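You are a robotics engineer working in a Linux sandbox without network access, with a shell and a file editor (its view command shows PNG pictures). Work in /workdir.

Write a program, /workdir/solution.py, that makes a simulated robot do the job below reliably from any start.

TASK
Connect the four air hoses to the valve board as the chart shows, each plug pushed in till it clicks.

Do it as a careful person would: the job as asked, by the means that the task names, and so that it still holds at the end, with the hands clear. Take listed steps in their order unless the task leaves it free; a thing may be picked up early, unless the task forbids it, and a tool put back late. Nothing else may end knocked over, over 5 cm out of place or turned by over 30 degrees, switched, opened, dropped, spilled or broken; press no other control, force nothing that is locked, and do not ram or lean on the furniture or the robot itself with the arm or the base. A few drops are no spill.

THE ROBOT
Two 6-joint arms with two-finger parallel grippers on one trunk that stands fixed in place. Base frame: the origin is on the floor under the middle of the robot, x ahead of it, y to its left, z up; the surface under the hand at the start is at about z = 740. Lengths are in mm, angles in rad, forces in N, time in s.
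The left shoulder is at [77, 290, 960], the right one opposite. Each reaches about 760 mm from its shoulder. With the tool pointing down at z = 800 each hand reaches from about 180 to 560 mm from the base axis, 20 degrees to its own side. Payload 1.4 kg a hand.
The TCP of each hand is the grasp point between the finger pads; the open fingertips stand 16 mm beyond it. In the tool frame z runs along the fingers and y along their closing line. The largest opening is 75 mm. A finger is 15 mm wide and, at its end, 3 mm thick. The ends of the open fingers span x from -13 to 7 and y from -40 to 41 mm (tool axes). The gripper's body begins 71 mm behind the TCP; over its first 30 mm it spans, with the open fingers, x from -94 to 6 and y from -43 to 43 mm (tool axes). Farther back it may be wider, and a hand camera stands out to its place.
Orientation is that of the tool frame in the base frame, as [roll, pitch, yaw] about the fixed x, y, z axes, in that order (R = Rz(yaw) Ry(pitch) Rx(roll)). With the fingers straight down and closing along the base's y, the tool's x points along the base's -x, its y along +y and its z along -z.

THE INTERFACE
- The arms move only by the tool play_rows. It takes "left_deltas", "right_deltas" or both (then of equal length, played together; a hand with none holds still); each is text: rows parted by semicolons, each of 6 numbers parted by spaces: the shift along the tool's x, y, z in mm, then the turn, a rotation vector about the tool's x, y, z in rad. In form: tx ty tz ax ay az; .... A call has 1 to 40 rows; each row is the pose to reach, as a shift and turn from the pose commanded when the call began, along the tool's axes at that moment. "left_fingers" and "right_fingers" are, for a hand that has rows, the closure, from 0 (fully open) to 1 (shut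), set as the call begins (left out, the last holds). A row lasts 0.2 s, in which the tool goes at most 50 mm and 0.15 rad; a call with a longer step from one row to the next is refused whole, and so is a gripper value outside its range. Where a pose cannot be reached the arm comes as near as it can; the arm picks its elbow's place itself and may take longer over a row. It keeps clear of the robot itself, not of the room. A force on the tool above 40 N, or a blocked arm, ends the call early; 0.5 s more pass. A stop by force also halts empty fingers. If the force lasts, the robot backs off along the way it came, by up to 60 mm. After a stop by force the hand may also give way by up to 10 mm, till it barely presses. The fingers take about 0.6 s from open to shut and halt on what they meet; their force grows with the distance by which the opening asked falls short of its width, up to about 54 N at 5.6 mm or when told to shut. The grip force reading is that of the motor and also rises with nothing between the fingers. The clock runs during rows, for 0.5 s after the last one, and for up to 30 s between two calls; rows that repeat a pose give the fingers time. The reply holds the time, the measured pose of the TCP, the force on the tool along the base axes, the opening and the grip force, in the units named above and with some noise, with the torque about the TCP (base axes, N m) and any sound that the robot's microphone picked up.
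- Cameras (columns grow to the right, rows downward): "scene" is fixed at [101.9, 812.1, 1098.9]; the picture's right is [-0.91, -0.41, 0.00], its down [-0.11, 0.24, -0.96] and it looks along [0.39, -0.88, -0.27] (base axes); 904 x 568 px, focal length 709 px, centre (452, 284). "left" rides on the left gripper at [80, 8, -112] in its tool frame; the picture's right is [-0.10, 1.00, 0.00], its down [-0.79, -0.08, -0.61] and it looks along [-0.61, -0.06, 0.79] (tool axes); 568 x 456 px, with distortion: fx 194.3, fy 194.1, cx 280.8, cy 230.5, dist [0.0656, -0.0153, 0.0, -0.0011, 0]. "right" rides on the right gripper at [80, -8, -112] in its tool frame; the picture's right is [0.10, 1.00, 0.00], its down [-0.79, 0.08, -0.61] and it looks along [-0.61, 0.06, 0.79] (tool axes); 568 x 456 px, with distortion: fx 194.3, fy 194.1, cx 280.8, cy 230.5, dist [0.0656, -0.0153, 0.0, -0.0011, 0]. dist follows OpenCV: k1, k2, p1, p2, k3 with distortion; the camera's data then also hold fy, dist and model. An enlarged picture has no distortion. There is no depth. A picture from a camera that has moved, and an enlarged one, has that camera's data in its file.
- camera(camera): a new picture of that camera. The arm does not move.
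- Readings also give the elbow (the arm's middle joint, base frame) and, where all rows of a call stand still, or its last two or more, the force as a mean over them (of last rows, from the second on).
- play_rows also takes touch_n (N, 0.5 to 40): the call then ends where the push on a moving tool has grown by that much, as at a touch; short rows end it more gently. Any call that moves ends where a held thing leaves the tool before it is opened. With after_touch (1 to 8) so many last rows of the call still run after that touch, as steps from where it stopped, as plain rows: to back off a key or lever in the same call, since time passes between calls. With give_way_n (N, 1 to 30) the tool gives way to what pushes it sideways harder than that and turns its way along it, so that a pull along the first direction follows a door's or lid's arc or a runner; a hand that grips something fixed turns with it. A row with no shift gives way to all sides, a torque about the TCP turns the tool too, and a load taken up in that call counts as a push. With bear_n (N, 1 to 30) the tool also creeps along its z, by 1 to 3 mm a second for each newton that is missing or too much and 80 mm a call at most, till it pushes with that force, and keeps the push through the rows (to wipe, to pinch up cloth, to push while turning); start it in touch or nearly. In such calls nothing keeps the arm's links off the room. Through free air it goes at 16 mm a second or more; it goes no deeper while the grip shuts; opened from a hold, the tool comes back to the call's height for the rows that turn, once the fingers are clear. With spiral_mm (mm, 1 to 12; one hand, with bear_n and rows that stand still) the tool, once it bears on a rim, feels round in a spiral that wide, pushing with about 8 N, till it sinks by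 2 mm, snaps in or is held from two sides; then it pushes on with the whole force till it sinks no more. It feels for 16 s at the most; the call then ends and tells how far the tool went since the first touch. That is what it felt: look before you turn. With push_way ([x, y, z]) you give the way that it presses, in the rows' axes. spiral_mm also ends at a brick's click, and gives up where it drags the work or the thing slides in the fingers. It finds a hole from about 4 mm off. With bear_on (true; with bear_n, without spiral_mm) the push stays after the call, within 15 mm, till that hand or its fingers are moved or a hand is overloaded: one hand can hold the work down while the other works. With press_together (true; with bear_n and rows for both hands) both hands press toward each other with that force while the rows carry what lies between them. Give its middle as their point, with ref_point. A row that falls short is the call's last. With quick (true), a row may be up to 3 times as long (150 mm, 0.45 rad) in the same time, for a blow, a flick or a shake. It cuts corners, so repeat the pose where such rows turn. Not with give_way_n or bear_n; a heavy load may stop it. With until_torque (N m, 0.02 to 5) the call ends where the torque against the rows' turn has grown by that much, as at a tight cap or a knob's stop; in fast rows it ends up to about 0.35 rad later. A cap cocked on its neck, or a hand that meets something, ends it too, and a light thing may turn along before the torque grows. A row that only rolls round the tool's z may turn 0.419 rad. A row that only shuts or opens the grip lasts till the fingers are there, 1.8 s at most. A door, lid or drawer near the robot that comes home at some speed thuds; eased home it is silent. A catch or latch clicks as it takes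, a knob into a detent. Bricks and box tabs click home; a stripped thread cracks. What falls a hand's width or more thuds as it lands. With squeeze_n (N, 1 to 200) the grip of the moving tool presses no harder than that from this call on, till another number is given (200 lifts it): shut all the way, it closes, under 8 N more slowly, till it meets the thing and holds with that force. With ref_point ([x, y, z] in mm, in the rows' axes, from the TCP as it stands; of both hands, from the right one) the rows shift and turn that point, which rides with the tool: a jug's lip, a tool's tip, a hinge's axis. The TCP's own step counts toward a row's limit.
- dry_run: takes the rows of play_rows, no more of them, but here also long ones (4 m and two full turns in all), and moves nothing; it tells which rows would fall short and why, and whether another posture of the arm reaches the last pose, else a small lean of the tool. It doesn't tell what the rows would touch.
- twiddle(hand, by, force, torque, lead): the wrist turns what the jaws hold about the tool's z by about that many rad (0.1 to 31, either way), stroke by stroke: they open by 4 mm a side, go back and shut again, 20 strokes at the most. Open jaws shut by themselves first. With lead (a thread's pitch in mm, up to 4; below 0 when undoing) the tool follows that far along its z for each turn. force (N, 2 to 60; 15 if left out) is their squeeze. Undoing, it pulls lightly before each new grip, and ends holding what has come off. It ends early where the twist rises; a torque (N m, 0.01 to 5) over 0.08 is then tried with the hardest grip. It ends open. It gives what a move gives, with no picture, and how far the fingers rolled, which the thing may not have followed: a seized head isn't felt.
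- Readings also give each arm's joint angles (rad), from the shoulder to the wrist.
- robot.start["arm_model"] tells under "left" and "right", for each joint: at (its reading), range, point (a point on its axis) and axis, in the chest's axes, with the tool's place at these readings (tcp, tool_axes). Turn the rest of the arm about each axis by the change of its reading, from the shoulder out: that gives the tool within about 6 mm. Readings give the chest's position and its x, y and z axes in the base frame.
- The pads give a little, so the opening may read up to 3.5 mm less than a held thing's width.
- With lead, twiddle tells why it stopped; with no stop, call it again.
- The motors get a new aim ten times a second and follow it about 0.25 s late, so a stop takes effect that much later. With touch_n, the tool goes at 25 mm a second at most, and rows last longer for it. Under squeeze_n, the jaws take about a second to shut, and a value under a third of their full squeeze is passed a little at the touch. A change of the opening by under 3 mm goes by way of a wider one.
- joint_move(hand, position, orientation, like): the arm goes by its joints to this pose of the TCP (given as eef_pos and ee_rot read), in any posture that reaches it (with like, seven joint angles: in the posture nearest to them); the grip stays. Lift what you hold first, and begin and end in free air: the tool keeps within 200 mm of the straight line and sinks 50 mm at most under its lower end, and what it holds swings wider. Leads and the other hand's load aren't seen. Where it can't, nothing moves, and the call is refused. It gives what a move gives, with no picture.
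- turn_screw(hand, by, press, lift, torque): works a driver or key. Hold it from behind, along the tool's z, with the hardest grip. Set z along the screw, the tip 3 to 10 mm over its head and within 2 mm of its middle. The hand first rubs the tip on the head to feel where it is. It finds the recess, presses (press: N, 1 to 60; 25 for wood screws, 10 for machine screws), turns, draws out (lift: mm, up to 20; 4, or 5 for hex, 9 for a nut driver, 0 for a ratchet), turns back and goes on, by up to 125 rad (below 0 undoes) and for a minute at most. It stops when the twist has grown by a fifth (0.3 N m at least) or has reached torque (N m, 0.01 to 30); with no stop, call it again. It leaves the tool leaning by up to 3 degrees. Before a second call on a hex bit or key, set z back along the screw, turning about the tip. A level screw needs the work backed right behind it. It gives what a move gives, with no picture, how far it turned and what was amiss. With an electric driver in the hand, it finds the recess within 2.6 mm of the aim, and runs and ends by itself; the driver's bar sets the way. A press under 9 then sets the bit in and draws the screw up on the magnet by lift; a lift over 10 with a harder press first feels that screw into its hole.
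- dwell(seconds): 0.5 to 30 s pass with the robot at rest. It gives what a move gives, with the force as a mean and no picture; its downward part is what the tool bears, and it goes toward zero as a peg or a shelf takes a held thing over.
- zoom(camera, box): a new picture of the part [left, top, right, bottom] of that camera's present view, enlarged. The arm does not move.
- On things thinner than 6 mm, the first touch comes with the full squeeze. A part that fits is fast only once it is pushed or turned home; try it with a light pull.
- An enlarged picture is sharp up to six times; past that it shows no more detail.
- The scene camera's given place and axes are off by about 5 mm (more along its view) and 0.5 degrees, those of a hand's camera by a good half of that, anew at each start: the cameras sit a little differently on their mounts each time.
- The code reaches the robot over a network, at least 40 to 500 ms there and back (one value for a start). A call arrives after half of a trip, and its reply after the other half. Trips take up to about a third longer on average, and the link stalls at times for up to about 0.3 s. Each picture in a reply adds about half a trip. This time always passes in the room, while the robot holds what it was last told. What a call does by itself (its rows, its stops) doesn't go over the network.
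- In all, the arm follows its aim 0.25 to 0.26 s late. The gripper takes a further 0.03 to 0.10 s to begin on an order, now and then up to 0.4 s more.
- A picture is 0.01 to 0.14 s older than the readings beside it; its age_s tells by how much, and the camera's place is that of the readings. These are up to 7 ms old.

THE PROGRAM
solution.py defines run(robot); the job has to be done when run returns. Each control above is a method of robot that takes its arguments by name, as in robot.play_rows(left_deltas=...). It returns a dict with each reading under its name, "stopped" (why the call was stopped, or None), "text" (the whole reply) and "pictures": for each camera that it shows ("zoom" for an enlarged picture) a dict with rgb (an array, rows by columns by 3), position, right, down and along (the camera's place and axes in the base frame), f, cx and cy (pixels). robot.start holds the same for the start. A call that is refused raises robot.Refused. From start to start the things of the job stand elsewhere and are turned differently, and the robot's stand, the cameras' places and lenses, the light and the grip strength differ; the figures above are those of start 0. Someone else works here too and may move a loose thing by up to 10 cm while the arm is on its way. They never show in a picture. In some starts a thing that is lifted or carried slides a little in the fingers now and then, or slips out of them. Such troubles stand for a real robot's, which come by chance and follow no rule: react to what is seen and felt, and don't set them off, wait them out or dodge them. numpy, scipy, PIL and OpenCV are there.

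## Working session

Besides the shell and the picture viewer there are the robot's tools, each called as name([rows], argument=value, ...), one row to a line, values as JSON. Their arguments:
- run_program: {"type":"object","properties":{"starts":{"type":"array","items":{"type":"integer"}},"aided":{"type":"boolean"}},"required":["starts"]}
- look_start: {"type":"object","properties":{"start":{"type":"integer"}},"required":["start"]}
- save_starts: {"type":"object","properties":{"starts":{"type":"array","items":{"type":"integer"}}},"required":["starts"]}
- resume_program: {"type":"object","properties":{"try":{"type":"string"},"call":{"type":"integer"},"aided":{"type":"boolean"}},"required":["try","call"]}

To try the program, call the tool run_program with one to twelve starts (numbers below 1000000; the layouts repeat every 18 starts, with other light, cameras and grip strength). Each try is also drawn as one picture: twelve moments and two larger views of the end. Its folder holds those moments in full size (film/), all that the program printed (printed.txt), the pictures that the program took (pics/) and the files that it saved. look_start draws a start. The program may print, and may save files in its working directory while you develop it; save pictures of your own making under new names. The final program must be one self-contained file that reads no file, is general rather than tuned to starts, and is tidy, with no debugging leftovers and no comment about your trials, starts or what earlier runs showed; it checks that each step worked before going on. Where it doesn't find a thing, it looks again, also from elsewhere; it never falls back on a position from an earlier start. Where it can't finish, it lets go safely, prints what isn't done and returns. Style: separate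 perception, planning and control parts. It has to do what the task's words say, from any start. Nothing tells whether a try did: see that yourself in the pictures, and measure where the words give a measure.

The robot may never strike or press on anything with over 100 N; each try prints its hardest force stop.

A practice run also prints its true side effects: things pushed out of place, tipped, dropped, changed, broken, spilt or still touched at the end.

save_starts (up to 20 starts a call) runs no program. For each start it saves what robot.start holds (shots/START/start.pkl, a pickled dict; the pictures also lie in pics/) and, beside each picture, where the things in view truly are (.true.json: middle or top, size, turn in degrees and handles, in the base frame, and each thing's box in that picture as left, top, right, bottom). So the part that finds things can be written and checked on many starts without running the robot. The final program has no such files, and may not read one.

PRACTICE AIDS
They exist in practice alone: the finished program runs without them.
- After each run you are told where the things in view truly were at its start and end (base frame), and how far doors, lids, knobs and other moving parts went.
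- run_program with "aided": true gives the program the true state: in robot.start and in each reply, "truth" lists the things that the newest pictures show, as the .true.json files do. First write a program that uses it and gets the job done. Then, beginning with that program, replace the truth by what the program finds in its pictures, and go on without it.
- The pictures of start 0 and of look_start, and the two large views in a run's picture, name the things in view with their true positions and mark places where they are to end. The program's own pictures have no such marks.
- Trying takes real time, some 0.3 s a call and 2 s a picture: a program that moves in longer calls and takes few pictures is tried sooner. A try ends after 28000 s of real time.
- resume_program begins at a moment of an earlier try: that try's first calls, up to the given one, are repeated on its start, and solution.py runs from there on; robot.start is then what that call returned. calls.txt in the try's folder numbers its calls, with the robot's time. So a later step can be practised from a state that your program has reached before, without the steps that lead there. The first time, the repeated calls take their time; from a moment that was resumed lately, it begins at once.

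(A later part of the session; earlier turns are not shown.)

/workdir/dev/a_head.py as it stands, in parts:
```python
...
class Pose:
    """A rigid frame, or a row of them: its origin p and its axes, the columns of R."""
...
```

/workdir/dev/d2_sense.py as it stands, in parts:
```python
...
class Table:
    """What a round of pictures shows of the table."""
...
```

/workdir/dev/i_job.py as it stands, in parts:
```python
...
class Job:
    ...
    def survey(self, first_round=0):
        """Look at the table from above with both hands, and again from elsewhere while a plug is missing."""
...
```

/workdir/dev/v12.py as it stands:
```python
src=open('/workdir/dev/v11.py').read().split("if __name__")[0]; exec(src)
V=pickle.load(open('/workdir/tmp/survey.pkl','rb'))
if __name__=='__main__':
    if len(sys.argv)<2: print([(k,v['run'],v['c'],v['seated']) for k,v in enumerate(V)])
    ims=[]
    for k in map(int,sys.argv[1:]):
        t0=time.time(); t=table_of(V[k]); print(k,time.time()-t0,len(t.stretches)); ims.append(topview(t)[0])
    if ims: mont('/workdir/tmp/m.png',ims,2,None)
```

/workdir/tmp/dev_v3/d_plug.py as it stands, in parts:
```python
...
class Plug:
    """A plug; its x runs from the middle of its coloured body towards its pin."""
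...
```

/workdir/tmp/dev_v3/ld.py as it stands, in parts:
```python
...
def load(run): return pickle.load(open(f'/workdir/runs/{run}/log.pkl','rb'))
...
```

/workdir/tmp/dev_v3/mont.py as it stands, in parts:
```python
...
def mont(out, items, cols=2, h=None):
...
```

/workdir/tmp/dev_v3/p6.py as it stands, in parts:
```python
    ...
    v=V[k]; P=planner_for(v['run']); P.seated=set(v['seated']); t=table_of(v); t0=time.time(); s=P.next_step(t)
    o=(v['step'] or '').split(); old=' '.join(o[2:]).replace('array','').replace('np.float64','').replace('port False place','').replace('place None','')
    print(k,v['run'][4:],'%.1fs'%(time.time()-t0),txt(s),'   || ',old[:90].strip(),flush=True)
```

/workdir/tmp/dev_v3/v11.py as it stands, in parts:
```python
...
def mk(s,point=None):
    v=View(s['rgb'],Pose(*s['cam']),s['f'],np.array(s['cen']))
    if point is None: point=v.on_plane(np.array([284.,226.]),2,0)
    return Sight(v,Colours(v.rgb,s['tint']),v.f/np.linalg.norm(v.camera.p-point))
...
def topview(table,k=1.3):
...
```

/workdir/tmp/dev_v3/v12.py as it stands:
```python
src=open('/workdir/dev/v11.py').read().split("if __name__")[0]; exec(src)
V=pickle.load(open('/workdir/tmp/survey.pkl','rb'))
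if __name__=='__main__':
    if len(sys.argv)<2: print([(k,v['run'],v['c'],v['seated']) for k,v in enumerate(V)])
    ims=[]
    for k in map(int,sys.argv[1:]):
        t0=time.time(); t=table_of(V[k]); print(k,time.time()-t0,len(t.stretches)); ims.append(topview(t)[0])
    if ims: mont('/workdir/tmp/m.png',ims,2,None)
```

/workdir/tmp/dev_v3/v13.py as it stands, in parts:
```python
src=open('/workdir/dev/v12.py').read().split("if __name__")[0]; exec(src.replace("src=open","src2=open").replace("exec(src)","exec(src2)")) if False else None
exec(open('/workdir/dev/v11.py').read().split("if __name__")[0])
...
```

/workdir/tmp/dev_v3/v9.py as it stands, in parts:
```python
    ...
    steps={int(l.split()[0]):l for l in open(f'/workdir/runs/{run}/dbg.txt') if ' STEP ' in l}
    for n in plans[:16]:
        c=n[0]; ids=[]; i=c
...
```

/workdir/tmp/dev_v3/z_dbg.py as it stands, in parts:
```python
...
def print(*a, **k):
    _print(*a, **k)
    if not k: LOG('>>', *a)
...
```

run_program(starts=[57,60,41,44,47,50], aided=true)

```text
start 57: the program ran to its end; ended at 1104 s after 487 calls; force stops 2, the hardest at 40 N; side effects: none; picture: runs/025_start57/film.png
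truly, at the start (base frame, mm): blue air hose middle [362.0, 95.0, 743.0]; blue hose plug middle [324.0, 272.0, 747.0], turned 97.0 degrees; blue hose plug middle [385.0, -84.0, 747.0], turned 81.0 degrees; red air hose middle [291.0, 40.0, 743.0]; red hose plug middle [278.0, 220.0, 747.0], turned 96.0 degrees; red hose plug middle [303.0, -140.0, 747.0], turned 77.0 degrees; yellow air hose middle [346.0, -52.0, 743.0]; yellow hose plug middle [333.0, 128.0, 747.0], turned 84.0 degrees; yellow hose plug middle [359.0, -232.0, 747.0], turned 83.0 degrees; green air hose middle [408.0, -16.0, 743.0]; green hose plug middle [388.0, 163.0, 747.0], turned 92.0 degrees; green hose plug middle [428.0, -196.0, 747.0], turned 97.0 degrees; blue handle middle [311.0, -345.0, 757.0], turned 84.0 degrees; yellow handle middle [347.0, -345.0, 757.0], turned 84.0 degrees; black handle middle [383.0, -345.0, 757.0], turned 84.0 degrees; handle board middle [383.0, -345.0, 745.0], turned -90.0 degrees
truly, at the end (base frame, mm): blue air hose middle [371.0, 105.0, 765.0]; blue hose plug middle [466.0, 144.0, 786.0], turned -61.0 degrees; blue hose plug middle [466.0, 75.0, 786.0], turned -94.0 degrees; red air hose middle [377.0, 107.0, 771.0]; red hose plug middle [467.0, 196.0, 786.0], turned 44.0 degrees; red hose plug middle [466.0, 25.0, 786.0], turned 95.0 degrees; yellow air hose middle [380.0, -120.0, 773.0]; yellow hose plug middle [466.0, -196.0, 786.0], turned -90.0 degrees; yellow hose plug middle [466.0, -25.0, 786.0], turned -90.0 degrees; green air hose middle [370.0, -117.0, 764.0]; green hose plug middle [466.0, -75.0, 786.0], turned -88.0 degrees; green hose plug middle [466.0, -144.0, 786.0], turned -170.0 degrees; blue handle middle [311.0, -345.0, 757.0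], turned 84.0 degrees; yellow handle middle [347.0, -345.0, 757.0], turned 84.0 degrees; black handle middle [383.0, -345.0, 757.0], turned 84.0 degrees; handle board middle [383.0, -345.0, 745.0], turned -90.0 degrees
truly, parts that move: air supply valve turns from 0 (shut) to 90 (open) degrees: 90 at the start, 90 to 90 on the way, 90 at the end
Chart: C1 red, C2 blue, 1A blue, 1B red, 2A yellow, 2B green, L1 green, L2 yellow
The green hose has clicked into L1.
The red hose has been moved to make the job easier.
The yellow hose has been moved to make the job easier.
The blue hose has been moved to make the job easier.
The green hose has clicked into 2B.
The blue hose has clicked into 1A.
The yellow hose has been moved to make the job easier.
The yellow hose has clicked into 2A.
The blue hose has clicked into C2.
The yellow hose has been moved to make the job easier.
The yellow hose has clicked into L2.
Setback: the red plug sits badly in the fingers.
The red hose has clicked into 1B.
Setback: the fingers have no proper hold on the red hose.
The red hose has clicked into C1.
All four hoses are connected.

start 60: the program ran to its end; ended at 1926 s after 957 calls; force stops 6, the hardest at 47 N; side effects: ah blue hose is still touched; picture: runs/025_start60/film.png
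truly, at the start (base frame, mm): blue air hose middle [406.0, -97.0, 749.0]; blue hose plug middle [276.0, 4.0, 747.0], turned -8.0 degrees; blue hose plug middle [463.0, -261.0, 747.0], turned 122.0 degrees; red air hose middle [378.0, 110.0, 743.0]; red hose plug middle [353.0, 288.0, 747.0], turned 104.0 degrees; red hose plug middle [400.0, -70.0, 747.0], turned 145.0 degrees; yellow air hose middle [339.0, -18.0, 743.0]; yellow hose plug middle [320.0, 162.0, 747.0], turned 86.0 degrees; yellow hose plug middle [358.0, -197.0, 747.0], turned 85.0 degrees; green air hose middle [441.0, -15.0, 744.0]; green hose plug middle [440.0, 165.0, 747.0], turned 17.0 degrees; green hose plug middle [440.0, -196.0, 748.0], turned -179.0 degrees; blue handle middle [311.0, -345.0, 757.0], turned 84.0 degrees; yellow handle middle [347.0, -345.0, 757.0], turned 84.0 degrees; black handle middle [383.0, -345.0, 757.0], turned 84.0 degrees; handle board middle [383.0, -345.0, 745.0], turned -90.0 degrees
truly, at the end (base frame, mm): blue air hose middle [374.0, 90.0, 764.0]; blue hose plug middle [466.0, 144.0, 785.0], turned 72.0 degrees; blue hose plug middle [466.0, 75.0, 786.0], turned 91.0 degrees; red air hose middle [341.0, 108.0, 753.0]; red hose plug middle [332.0, 261.0, 748.0], turned -40.0 degrees; red hose plug middle [466.0, 25.0, 786.0], turned 93.0 degrees; yellow air hose middle [365.0, 153.0, 746.0]; yellow hose plug middle [361.0, 319.0, 747.0], turned 110.0 degrees; yellow hose plug middle [276.0, 4.0, 747.0], turned -104.0 degrees; green air hose middle [376.0, -103.0, 767.0]; green hose plug middle [466.0, -144.0, 786.0], turned -90.0 degrees; green hose plug middle [466.0, -75.0, 786.0], turned -90.0 degrees; hose chart middle [691.0, 75.0, 873.0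], turned -86.0 degrees; air supply valve middle [632.0, 520.0, 788.0], turned to 90.0 degrees (shut 0.0, open 90.0)
truly, parts that move: air supply valve turns from 0 (shut) to 90 (open) degrees: 90 at the start, 90 to 90 on the way, 90 at the end; pressure knob turns from 0 (shut) to 180 (open) degrees: 90 at the start, 90 to 90 on the way, 90 at the end
Chart: C1 red, C2 blue, 1A blue, 1B red, 2A yellow, 2B green, L1 green, L2 yellow
The blue hose has been moved to make the job easier.
The yellow hose has been moved to make the job easier.
The red hose has been moved to make the job easier.
The blue hose has been moved to make the job easier.
The blue hose has been moved to make the job easier.
The yellow hose has been moved to make the job easier.
The green hose has clicked into 2B.
The red hose has been moved to make the job easier.
The blue hose has been moved to make the job easier.
The green hose has clicked into L1.
The blue hose has clicked into C2.
The blue hose has clicked into 1A.
The red hose has clicked into 1B.
Setback: the way to the yellow hose is barred.
The red hose has been moved to make the job easier.
Setback: the way to the yellow hose is barred.
Setback: the way to the yellow hose is barred.
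Setback: the way to the yellow hose is barred.
Setback: the way to the yellow hose is barred.
Setback: the way to the yellow hose is barred.
Setback: the way to the red hose is barred.
Setback: the way to the red hose is barred.
Setback: the way to the red hose is barred.
Setback: the way to the red hose is barred.
Setback: the way to the red hose is barred.
Setback: the way to the red hose is barred.
Setback: the way to the red hose is barred.
Setback: the way to the red hose is barred.
Setback: the way to the red hose is barred.
Setback: the way to the red hose is barred.
Setback: the way to the red hose is barred.
Setback: the way to the red hose is barred.
Setback: the way to the red hose is barred.
Setback: the way to the red hose is barred.
Setback: the way to the red hose is barred.
Setback: the way to the red hose is barred.
The red hose has been moved to make the job easier.
Setback: the red plug's way to C1 is barred.
Setback: the red plug's way to C1 is barred.
Setback: the red plug's way to C1 is barred.
Setback: the red plug's way to C1 is barred.
Not done: no plug has clicked into C1, 2A, L2

start 41: the program ran to its end; ended at 1738 s after 906 calls; force stops 0; side effects: ah yellow hose a on the floor; ah yellow hose b on the floor; picture: runs/025_start41/film.png
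truly, at the start (base frame, mm): blue air hose middle [389.0, 16.0, 744.0]; blue hose plug middle [392.0, 196.0, 747.0], turned -75.0 degrees; blue hose plug middle [387.0, -165.0, 747.0], turned 74.0 degrees; red air hose middle [295.0, -52.0, 743.0]; red hose plug middle [295.0, 128.0, 747.0], turned 92.0 degrees; red hose plug middle [295.0, -233.0, 747.0], turned 73.0 degrees; yellow air hose middle [388.0, 91.0, 743.0]; yellow hose plug middle [430.0, 267.0, 747.0], turned 85.0 degrees; yellow hose plug middle [349.0, -86.0, 747.0], turned 72.0 degrees; green air hose middle [428.0, -54.0, 743.0]; green hose plug middle [443.0, 125.0, 747.0], turned 72.0 degrees; green hose plug middle [430.0, -234.0, 747.0], turned 98.0 degrees; blue handle middle [311.0, -345.0, 757.0], turned 84.0 degrees; yellow handle middle [347.0, -345.0, 757.0], turned 84.0 degrees; black handle middle [383.0, -345.0, 757.0], turned 84.0 degrees; red handle middle [419.0, -345.0, 757.0], turned 84.0 degrees
truly, at the end (base frame, mm): blue air hose middle [372.0, 101.0, 764.0]; blue hose plug middle [466.0, 144.0, 786.0], turned -68.0 degrees; blue hose plug middle [466.0, 75.0, 786.0], turned -170.0 degrees; red air hose middle [377.0, 106.0, 770.0]; red hose plug middle [467.0, 196.0, 786.0], turned -89.0 degrees; red hose plug middle [466.0, 25.0, 786.0], turned 177.0 degrees; yellow air hose middle [398.0, 541.0, 6.0]; yellow hose plug middle [405.0, 365.0, 7.0], turned 12.0 degrees; yellow hose plug middle [391.0, 710.0, 7.0], turned -159.0 degrees; green air hose middle [369.0, -112.0, 766.0]; green hose plug middle [466.0, -75.0, 786.0], turned 93.0 degrees; green hose plug middle [466.0, -144.0, 786.0], turned 97.0 degrees; blue handle middle [311.0, -345.0, 757.0], turned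 84.0 degrees; yellow handle middle [347.0, -345.0, 757.0], turned 84.0 degrees; black handle middle [383.0, -345.0, 757.0], turned 84.0 degrees; handle board middle [383.0, -345.0, 745.0], turned -90.0 degrees
truly, parts that move: air supply valve turns from 0 (shut) to 90 (open) degrees: 90 at the start, 90 to 90 on the way, 90 at the end
Chart: C1 red, C2 blue, 1A blue, 1B red, 2A yellow, 2B green, L1 green, L2 yellow
The green hose has clicked into L1.
The green hose has clicked into 2B.
The red hose has been moved to make the job easier.
The yellow hose has been moved to make the job easier.
The yellow hose has been moved to make the job easier.
The blue hose has been moved to make the job easier.
The blue hose has clicked into 1A.
Setback: the yellow hose doesn't lie where it did.
The blue hose has been moved to make the job easier.
The yellow hose has been moved to make the job easier.
Setback: the yellow hose doesn't lie where it did.
Setback: the yellow hose doesn't lie where it did.
The blue hose has been moved to make the job easier.
Setback: the yellow hose doesn't lie where it did.
Setback: the yellow hose doesn't lie where it did.
The blue hose has been moved to make the job easier.
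Setback: the fingers have no proper hold on the yellow hose.
The yellow hose has been moved to make the job easier.
Setback: the fingers have no proper hold on the yellow hose.
The blue hose has been moved to make the job easier.
The blue hose has been moved to make the job easier.
The yellow hose has been moved to make the job easier.
The blue hose has clicked into C2.
The red hose has clicked into 1B.
The red hose has clicked into C1.
Not done: no plug has clicked into 2A, L2

start 44: the program ran to its end; ended at 948 s after 432 calls; force stops 0; side effects: none; picture: runs/025_start44/film.png
truly, at the start (base frame, mm): blue air hose middle [382.0, -48.0, 743.0]; blue hose plug middle [366.0, 132.0, 747.0], turned 87.0 degrees; blue hose plug middle [399.0, -227.0, 747.0], turned 85.0 degrees; red air hose middle [296.0, -53.0, 743.0]; red hose plug middle [287.0, 128.0, 747.0], turned 95.0 degrees; red hose plug middle [306.0, -233.0, 747.0], turned 76.0 degrees; yellow air hose middle [316.0, 17.0, 743.0]; yellow hose plug middle [294.0, 196.0, 747.0], turned 87.0 degrees; yellow hose plug middle [337.0, -162.0, 747.0], turned 86.0 degrees; green air hose middle [390.0, 36.0, 743.0]; green hose plug middle [375.0, 216.0, 747.0], turned 81.0 degrees; green hose plug middle [405.0, -144.0, 747.0], turned 93.0 degrees; blue handle middle [311.0, -345.0, 757.0], turned 84.0 degrees; yellow handle middle [347.0, -345.0, 757.0], turned 84.0 degrees; black handle middle [383.0, -345.0, 757.0], turned 84.0 degrees; handle board middle [383.0, -345.0, 745.0], turned -90.0 degrees
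truly, at the end (base frame, mm): blue air hose middle [371.0, 98.0, 765.0]; blue hose plug middle [467.0, 144.0, 786.0], turned -90.0 degrees; blue hose plug middle [466.0, 75.0, 786.0], turned -133.0 degrees; red air hose middle [377.0, 107.0, 769.0]; red hose plug middle [467.0, 196.0, 786.0], turned 9.0 degrees; red hose plug middle [466.0, 25.0, 786.0], turned -170.0 degrees; yellow air hose middle [377.0, -117.0, 770.0]; yellow hose plug middle [466.0, -25.0, 786.0], turned -90.0 degrees; yellow hose plug middle [466.0, -196.0, 786.0], turned -116.0 degrees; green air hose middle [389.0, -141.0, 765.0]; green hose plug middle [466.0, -144.0, 786.0], turned -28.0 degrees; green hose plug middle [466.0, -75.0, 786.0], turned 162.0 degrees; blue handle middle [311.0, -345.0, 757.0], turned 84.0 degrees; yellow handle middle [347.0, -345.0, 757.0], turned 84.0 degrees; black handle middle [383.0, -345.0, 757.0], turned 84.0 degrees; handle board middle [383.0, -345.0, 745.0], turned -90.0 degrees
truly, parts that move: air supply valve turns from 0 (shut) to 90 (open) degrees: 90 at the start, 90 to 90 on the way, 90 at the end
Chart: C1 red, C2 blue, 1A blue, 1B red, 2A yellow, 2B green, L1 green, L2 yellow
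The yellow hose has been moved to make the job easier.
The red hose has been moved to make the job easier.
The blue hose has been moved to make the job easier.
The green hose has clicked into 2B.
The blue hose has been moved to make the job easier.
The green hose has clicked into L1.
The blue hose has clicked into 1A.
The yellow hose has been moved to make the job easier.
The blue hose has clicked into C2.
The yellow hose has clicked into 2A.
The yellow hose has clicked into L2.
The red hose has clicked into 1B.
The red hose has clicked into C1.
All four hoses are connected.

start 47: the program ran to its end; ended at 961 s after 427 calls; force stops 0; side effects: none; picture: runs/025_start47/film.png
truly, at the start (base frame, mm): blue air hose middle [405.0, -130.0, 745.0]; blue hose plug middle [371.0, 47.0, 747.0], turned -66.0 degrees; blue hose plug middle [438.0, -307.0, 747.0], turned 66.0 degrees; red air hose middle [295.0, 10.0, 743.0]; red hose plug middle [288.0, 191.0, 747.0], turned 94.0 degrees; red hose plug middle [302.0, -170.0, 747.0], turned 75.0 degrees; yellow air hose middle [339.0, 72.0, 743.0]; yellow hose plug middle [349.0, 253.0, 747.0], turned 77.0 degrees; yellow hose plug middle [330.0, -108.0, 747.0], turned 76.0 degrees; green air hose middle [398.0, -48.0, 743.0]; green hose plug middle [438.0, 128.0, 747.0], turned 25.0 degrees; green hose plug middle [359.0, -223.0, 747.0], turned 67.0 degrees; blue handle middle [311.0, -395.0, 757.0], turned 84.0 degrees; yellow handle middle [347.0, -395.0, 757.0], turned 84.0 degrees; black handle middle [383.0, -395.0, 757.0], turned 84.0 degrees; red handle middle [419.0, -395.0, 757.0], turned 84.0 degrees
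truly, at the end (base frame, mm): blue air hose middle [371.0, 53.0, 765.0]; blue hose plug middle [466.0, 94.0, 786.0], turned -57.0 degrees; blue hose plug middle [466.0, 25.0, 786.0], turned 91.0 degrees; red air hose middle [376.0, 56.0, 771.0]; red hose plug middle [466.0, 146.0, 785.0], turned 49.0 degrees; red hose plug middle [466.0, -25.0, 786.0], turned 179.0 degrees; yellow air hose middle [377.0, -165.0, 770.0]; yellow hose plug middle [466.0, -75.0, 786.0], turned 42.0 degrees; yellow hose plug middle [466.0, -246.0, 786.0], turned -84.0 degrees; green air hose middle [375.0, -147.0, 762.0]; green hose plug middle [466.0, -125.0, 786.0], turned -90.0 degrees; green hose plug middle [466.0, -194.0, 786.0], turned -91.0 degrees; blue handle middle [311.0, -395.0, 757.0], turned 84.0 degrees; yellow handle middle [347.0, -395.0, 757.0], turned 84.0 degrees; black handle middle [383.0, -395.0, 757.0], turned 84.0 degrees; handle board middle [383.0, -395.0, 745.0], turned -90.0 degrees
truly, parts that move: air supply valve turns from 0 (shut) to 90 (open) degrees: 90 at the start, 90 to 90 on the way, 90 at the end; pressure knob turns from 0 (shut) to 180 (open) degrees: 90 at the start, 90 to 90 on the way, 90 at the end
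Chart: C1 red, C2 blue, 1A blue, 1B red, 2A yellow, 2B green, L1 green, L2 yellow
The blue hose has been moved to make the job easier.
The red hose has been moved to make the job easier.
The green hose has clicked into L1.
The blue hose has been moved to make the job easier.
The green hose has clicked into 2B.
The blue hose has been moved to make the job easier.
Setback: the blue plug's way to the board is barred.
The blue hose has clicked into 1A.
The blue hose has clicked into C2.
The yellow hose has clicked into 2A.
The yellow hose has clicked into L2.
The red hose has clicked into 1B.
The red hose has clicked into C1.
All four hoses are connected.

start 50: the program ran to its end; ended at 918 s after 413 calls; force stops 0; side effects: none; picture: runs/025_start50/film.png
truly, at the start (base frame, mm): blue air hose middle [391.0, -79.0, 743.0]; blue hose plug middle [368.0, 101.0, 747.0], turned 107.0 degrees; blue hose plug middle [418.0, -257.0, 747.0], turned 91.0 degrees; red air hose middle [363.0, -81.0, 744.0]; red hose plug middle [442.0, 74.0, 747.0], turned -124.0 degrees; red hose plug middle [360.0, -256.0, 747.0], turned 105.0 degrees; yellow air hose middle [304.0, 62.0, 743.0]; yellow hose plug middle [280.0, 240.0, 747.0], turned 89.0 degrees; yellow hose plug middle [324.0, -118.0, 747.0], turned 80.0 degrees; green air hose middle [388.0, 42.0, 743.0]; green hose plug middle [359.0, 221.0, 747.0], turned 86.0 degrees; green hose plug middle [416.0, -136.0, 747.0], turned 90.0 degrees; blue handle middle [311.0, -345.0, 757.0], turned 84.0 degrees; yellow handle middle [347.0, -345.0, 757.0], turned 84.0 degrees; black handle middle [383.0, -345.0, 757.0], turned 84.0 degrees; handle board middle [383.0, -345.0, 745.0], turned -90.0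 degrees
truly, at the end (base frame, mm): blue air hose middle [370.0, 104.0, 766.0]; blue hose plug middle [466.0, 144.0, 786.0], turned -63.0 degrees; blue hose plug middle [467.0, 75.0, 786.0], turned -128.0 degrees; red air hose middle [376.0, 106.0, 774.0]; red hose plug middle [467.0, 196.0, 786.0], turned 35.0 degrees; red hose plug middle [466.0, 25.0, 785.0], turned 112.0 degrees; yellow air hose middle [376.0, -114.0, 770.0]; yellow hose plug middle [466.0, -25.0, 786.0], turned -75.0 degrees; yellow hose plug middle [466.0, -196.0, 786.0], turned -91.0 degrees; green air hose middle [369.0, -108.0, 764.0]; green hose plug middle [466.0, -75.0, 786.0], turned -45.0 degrees; green hose plug middle [466.0, -144.0, 786.0], turned -97.0 degrees; blue handle middle [311.0, -345.0, 757.0], turned 84.0 degrees; yellow handle middle [347.0, -345.0, 757.0], turned 84.0 degrees; black handle middle [383.0, -345.0, 757.0], turned 84.0 degrees; handle board middle [383.0, -345.0, 745.0], turned -90.0 degrees
truly, parts that move: air supply valve turns from 0 (shut) to 90 (open) degrees: 90 at the start, 90 to 90 on the way, 90 at the end
Chart: C1 red, C2 blue, 1A blue, 1B red, 2A yellow, 2B green, L1 green, L2 yellow
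The red hose has been moved to make the job easier.
The green hose has clicked into L1.
The green hose has clicked into 2B.
The blue hose has been moved to make the job easier.
The yellow hose has been moved to make the job easier.
The red hose has been moved to make the job easier.
The blue hose has clicked into 1A.
The blue hose has clicked into C2.
The red hose has clicked into 1B.
The red hose has clicked into C1.
The yellow hose has clicked into 2A.
The yellow hose has clicked into L2.
All four hoses are connected.
```

```bash
cd /workdir/dev; python3 st.py 025_start60 | cut -c1-190 | head -26; python3 st.py 025_start41 025_start57 | cut -c1-190; python3 st.py 025_start47 | grep '!!'
```

```text
== 025_start60
  50 l blue   P -190.    0. >-190,310  c  1.6 [0 0 180 g26 c0.4] gap15.7 
  72 l yellow S -151.  117. >-190,276  c -4.0 [15 0 0 g15 c0.0] gap2.0 
 106 l red    P -126.  336. >-126,305  c-12.0 [15 0 180 g26 c0.0] gap15.4 
 139 l blue   S -173.  128. >-168,18   c  4.1 [15 0 180 g15 c20.0] 
 142 r blue   S -182.  182. >-176,72   c  4.7 [28 0 180 g10 c9.5] 
 145 l blue   S -186.  196. >-179,87   c  4.3 [15 0 0 g10 c13.0] gap2.0 
 167 l blue   P -190.  199. >-60,310   c -3.9 [15 0 0 g26 c0.0] gap15.7 
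 188 l yellow S -169.    7. >-186,49   c 11.1 [15 0 180 g15 c0.0] gap2.0 
 210 l green  P -152.  -32. >2B        c  4.4 [38 0 0 g26 c0.0] gap14.8 H.75 rrrrrrH.74 r snap P10.
 268 l red    S -104.  276. >-137,296  c 12.0 [15 0 0 g15 c0.0] gap2.6 
 295 l blue   S  -63.  244. >-98,259   c 12.2 [15 0 0 g15 c0.0] gap1.7 
 317 r green  P  -55.  209. >L1        c  0.2 [38 0 -16 g32 c2.1] gap15.4 H.73 rr snap P12.7
 355 l blue   P -100.  274. >C2        c  9.8 [38 0 -16 g32 c0.9] gap15.4 H.72 r snap P9.8 {stopped in row 9 (left hand): the arm was blocked; the comma} P9.9 {stopped in row 9 (left hand): 
 394 l blue   P -159.  -93. >1A        c  3.3 [38 0 16 g32 c3.1] gap15.1 H.68 r snap P9.1 P9.2 {stopped in row 8 (left hand): the arm was blocked; the comma} P9.9
 432 l red    P  -96.   30. >1B        c  1.9 [33 8 16 g32 c1.4] gap15.1 H.66 r snap P9.4 P9.6
 468 l red    P -164.  291. >C1        c  5.6 [38 0 0 g26 c25.0] 
 471 l yellow P -198.    4. >2A        c 16.5  !!the way to the yellow hose is barred.
 482 l red    P -163.  291. >C1        c  5.6 [38 8 0 g26 c24.6] 
 485 r red    S -153.  222. >-132,212  c 15.9 [28 -9 180 g10 c2.2] gap1.7  {right hand out of reach, approached as far as the arm can: r} {left hand out of reach, approached as far as the ar
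507 REFUSED joint_move it found no way there; nothing moved
 507 l yellow P -127.  337. >-127,305  c-10.4  {left hand out of reach, approached as far as the arm can: ro} {left hand out of reach, approached as far as the arm can: ro} !!the way to the 
523 REFUSED joint_move it found no way there; nothing moved
530 REFUSED joint_move it found no way there; nothing moved
 523 l yellow P -127.  337. >-127,305  c -8.8  {left hand out of reach, approached as far as the arm can: ro} {left hand out of reach, approached as far as the arm can: ro} !!the way to the 
539 REFUSED joint_move it found no way there; nothing moved
== 025_start41
  50 r green  P  -46. -222. >L1        c  0.2 [38 0 8 g29 c0.2] gap15.4 H.71 r snap P12.7
  83 l green  P  -39.  110. >2B        c  0.3 [38 -8 0 g26 c0.3] gap15.4 H.69 r snap P12.6
 118 l red    P -182.  118. >-180,310  c -6.0 [15 0 180 g26 c0.0] gap15.4 
 139 l yellow P  -51.  257. >-130,310  c -5.1 [15 0 0 g26 c0.0] gap15.6 
 161 l yellow S -112.  213. >-148,226  c  5.0 [15 0 0 g15 c0.0] gap1.8 
 183 l blue   P  -95.  187. >-90,310   c -5.6 [15 0 0 g26 c0.0] gap15.6 
 218 l blue   P  -93.  -30. >1A        c  0.3 [38 0 0 g26 c0.0] gap15.4 H.68 r snap P12.2
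 265 l yellow S -101.  290. >-140,187  c  1.6  !!the yellow hose doesn't lie where it did.
 290 l blue   S -123.  254. >-103,202  c 12.9 [15 0 180 g15 c0.0] gap2.0 
 324 l yellow S -104.  325. >-136,220  c  1.6 [15 0 0 g15 c0.0] gap2.0 
 357 l yellow S  -91.  304. >-98,195   c  5.6  !!the yellow hose doesn't lie where it did.
 382 l yellow S  -90.  306. >-97,196   c  7.3  !!the yellow hose doesn't lie where it did.
 407 l blue   S -119.  271. >-110,174  c 13.5 [15 0 0 g15 c0.0] gap2.2 
 441 l yellow S  -91.  303. >-98,193   c  9.9  !!the yellow hose doesn't lie where it did.
 466 l yellow S  -91.  300. >-97,190   c  9.7  !!the yellow hose doesn't lie where it did.
 491 l blue   S -121.  270. >-113,180  c 14.1 [15 0 0 g15 c0.0] gap1.8 
 524 l yellow S -106.  265. >-110,155  c  5.6 [15 0 0 g15 c0.0] gap0.0  !!the fingers have no proper hold on the yellow hose.
 555 l blue   P  -86.  336. >C2        c  5.6 [38 0 0 g26 c23.3] 
 558 l yellow S -117.  370. >-118,260  c  3.5 [15 9 0 g15 c2.5] gap2.0 
 591 l blue   P  -92.  354. >C2        c  4.1 [38 0 -8 g29 c24.2] 
 594 l yellow S -112.  368. >-127,259  c  3.2 [15 9 0 g10 c1.9] gap0.0  !!the fingers have no proper hold on the yellow hose.
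 625 l blue   S -113.  291. >-129,232  c 15.1 [15 0 0 g15 c0.0] gap1.1 
 658 l blue   S -133.  266. >-87,209   c 15.5 [15 0 180 g15 c0.0] gap1.8 
 692 l blue   P  -85.  342. >C2        c  4.6 [38 0 0 g26 c24.0] 
 695 l yellow S -110.  370. >-126,261  c  4.4 [15 0 15 g20 c4.1] gap2.2  {heard: thud} {heard: thud}
 729 l blue   P  -78.  350. >C2        c  0.0 [38 0 0 g26 c0.0] gap15.4 H.64 r snap P12.4
 774 l red    P -177.  -28. >1B        c  0.2 [38 0 0 g26 c0.0] gap15.4 H.67 r snap P9.4
905 >> Not done: no plug has clicked into 2A, L2
 821 l red    P -177.  286. >C1        c  0.2 [38 8 -8 g29 c0.5] gap14.7 H.77 r snap P12.5
== 025_start57
  50 r green  P  -51. -184. >L1        c  0.2 [38 0 0 g26 c0.0] gap15.5 H.68 r snap P12.9
  83 l red    P -198.  208. >-190,310  c  8.6 [0 0 0 g26 c0.4] gap15.9 
 105 l yellow P -144.  119. >-165,310  c  8.4 [15 10 180 g26 c0.4] gap14.7 
 127 l blue   S -124.  169. >-160,182  c 10.1 [15 0 0 g15 c0.0] gap2.0 
 149 r green  P  -93.  125. >2B        c  0.0 [38 0 0 g26 c0.0] gap15.3 H.70 rr snap P12.7
 186 l blue   P  -95.  -50. >1A        c  0.0 [38 -8 0 g26 c0.3] gap15.3 H.69 r snap P9.5
 221 l blue   P -155.  282. >C2        c  6.8 [33 -16 8 g29 c30.2] 
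 224 l yellow S -154.  187. >-191,192  c 12.7 [15 0 0 g15 c0.0] gap2.1 
 245 l blue   P -172.  284. >C2        c  7.6 [38 16 0 g26 c29.7] 
 248 l yellow P -145.  -17. >2A        c 16.5 [38 0 0 g26 c0.0] gap15.5 H.67 r snap P12.4
 281 l blue   P -161.  280. >C2        c  0.0 [38 0 0 g26 c0.0] gap15.3 H.62 r snap P12.6
 312 l yellow S -172.  202. >-107,208  c 11.9 [15 0 0 g15 c0.0] gap2.5 
 334 r yellow P -115.  242. >L2        c  0.0 [38 0 0 g26 c0.0] gap15.3 H.65 r snap P12.7
 368 l red    P -178.  -29. >1B        c  0.0 [38 0 0 g26 c0.0]  {stopped in row 1 (left hand): the force on the tool passed i}gap15.3 H.32  !!the red plug sits badly in the fingers.
 396 l red    P -179.  -28. >1B        c  1.4 [38 0 8 g29 c1.4] gap15.5 H.66 rr snap P12.5
 433 l red    P -195.  276. >C1        c  0.9 [33 -8 -16 g32 c1.4]  {stopped in row 1 (left hand): the force on the tool passed i}gap23.4  !!the fingers have no proper hold on the red hose.
 453 l red    P -201.  276. >C1        c  2.3 [33 0 -16 g32 c2.3] gap15.3 H.64 r snap P12.5
 198 l blue   P -106.  -41. >1A        c  5.9 [38 0 8 g25 c5.3] gap15.4  {stopped in row 23 (left hand): the held thing left the tool;} !!the blue plug's way to the board is barred.
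```

```bash
cd /workdir/dev; sed -i 's/plans\[:16\]/plans[:24]/' v9.py; python3 v9.py 025_start60 025_start41 025_start57 025_start47 025_start44 025_start50; python3 - <<'E'
import pickle
V=pickle.load(open('/workdir/tmp/survey.pkl','rb')); print([(k,v['run']) for k,v in enumerate(V) if k==0 or V[k-1]['run']!=v['run']])
E
cat > v17.py <<'E'
"""top views with the step that was taken"""
exec(open('/workdir/dev/v12.py').read().split("if __name__=='__main__':\n    if len")[0])
import re
ims=[]
for k in map(int,sys.argv[1:]):
    v=V[k]; t=Table([mk(s) for s in v['views']]); t.plugs=[Plug(c,Pose(p,R)) for c,p,R in v['plugs']]; im,px=topview(t,1.0); l=v['step']
    if l:
        a=np.array([float(x) for x in l.split('[')[1].split(']')[0].split()]); cv2.circle(im,px(a),8,(255,0,255),1)
        if 'place None' not in l:
            b=np.array([float(x) for x in l.split('array([')[1].split(']')[0].split(',')]); cv2.arrowedLine(im,px(a),px(b),(0,0,0),1,tipLength=0.05)
    cv2.putText(im,f"{k} c{v['c']}",(5,20),0,0.6,(255,255,255),2); ims.append(im)
mont('/workdir/tmp/m.png',ims,2,None)
E
python3 v17.py 0 1 2 3 4 5 6 7 8 9 10 11 12 13
```

```text
188 107
[(0, '025_start60'), (24, '025_start41'), (48, '025_start57'), (66, '025_start47'), (80, '025_start44'), (94, '025_start50')]
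```

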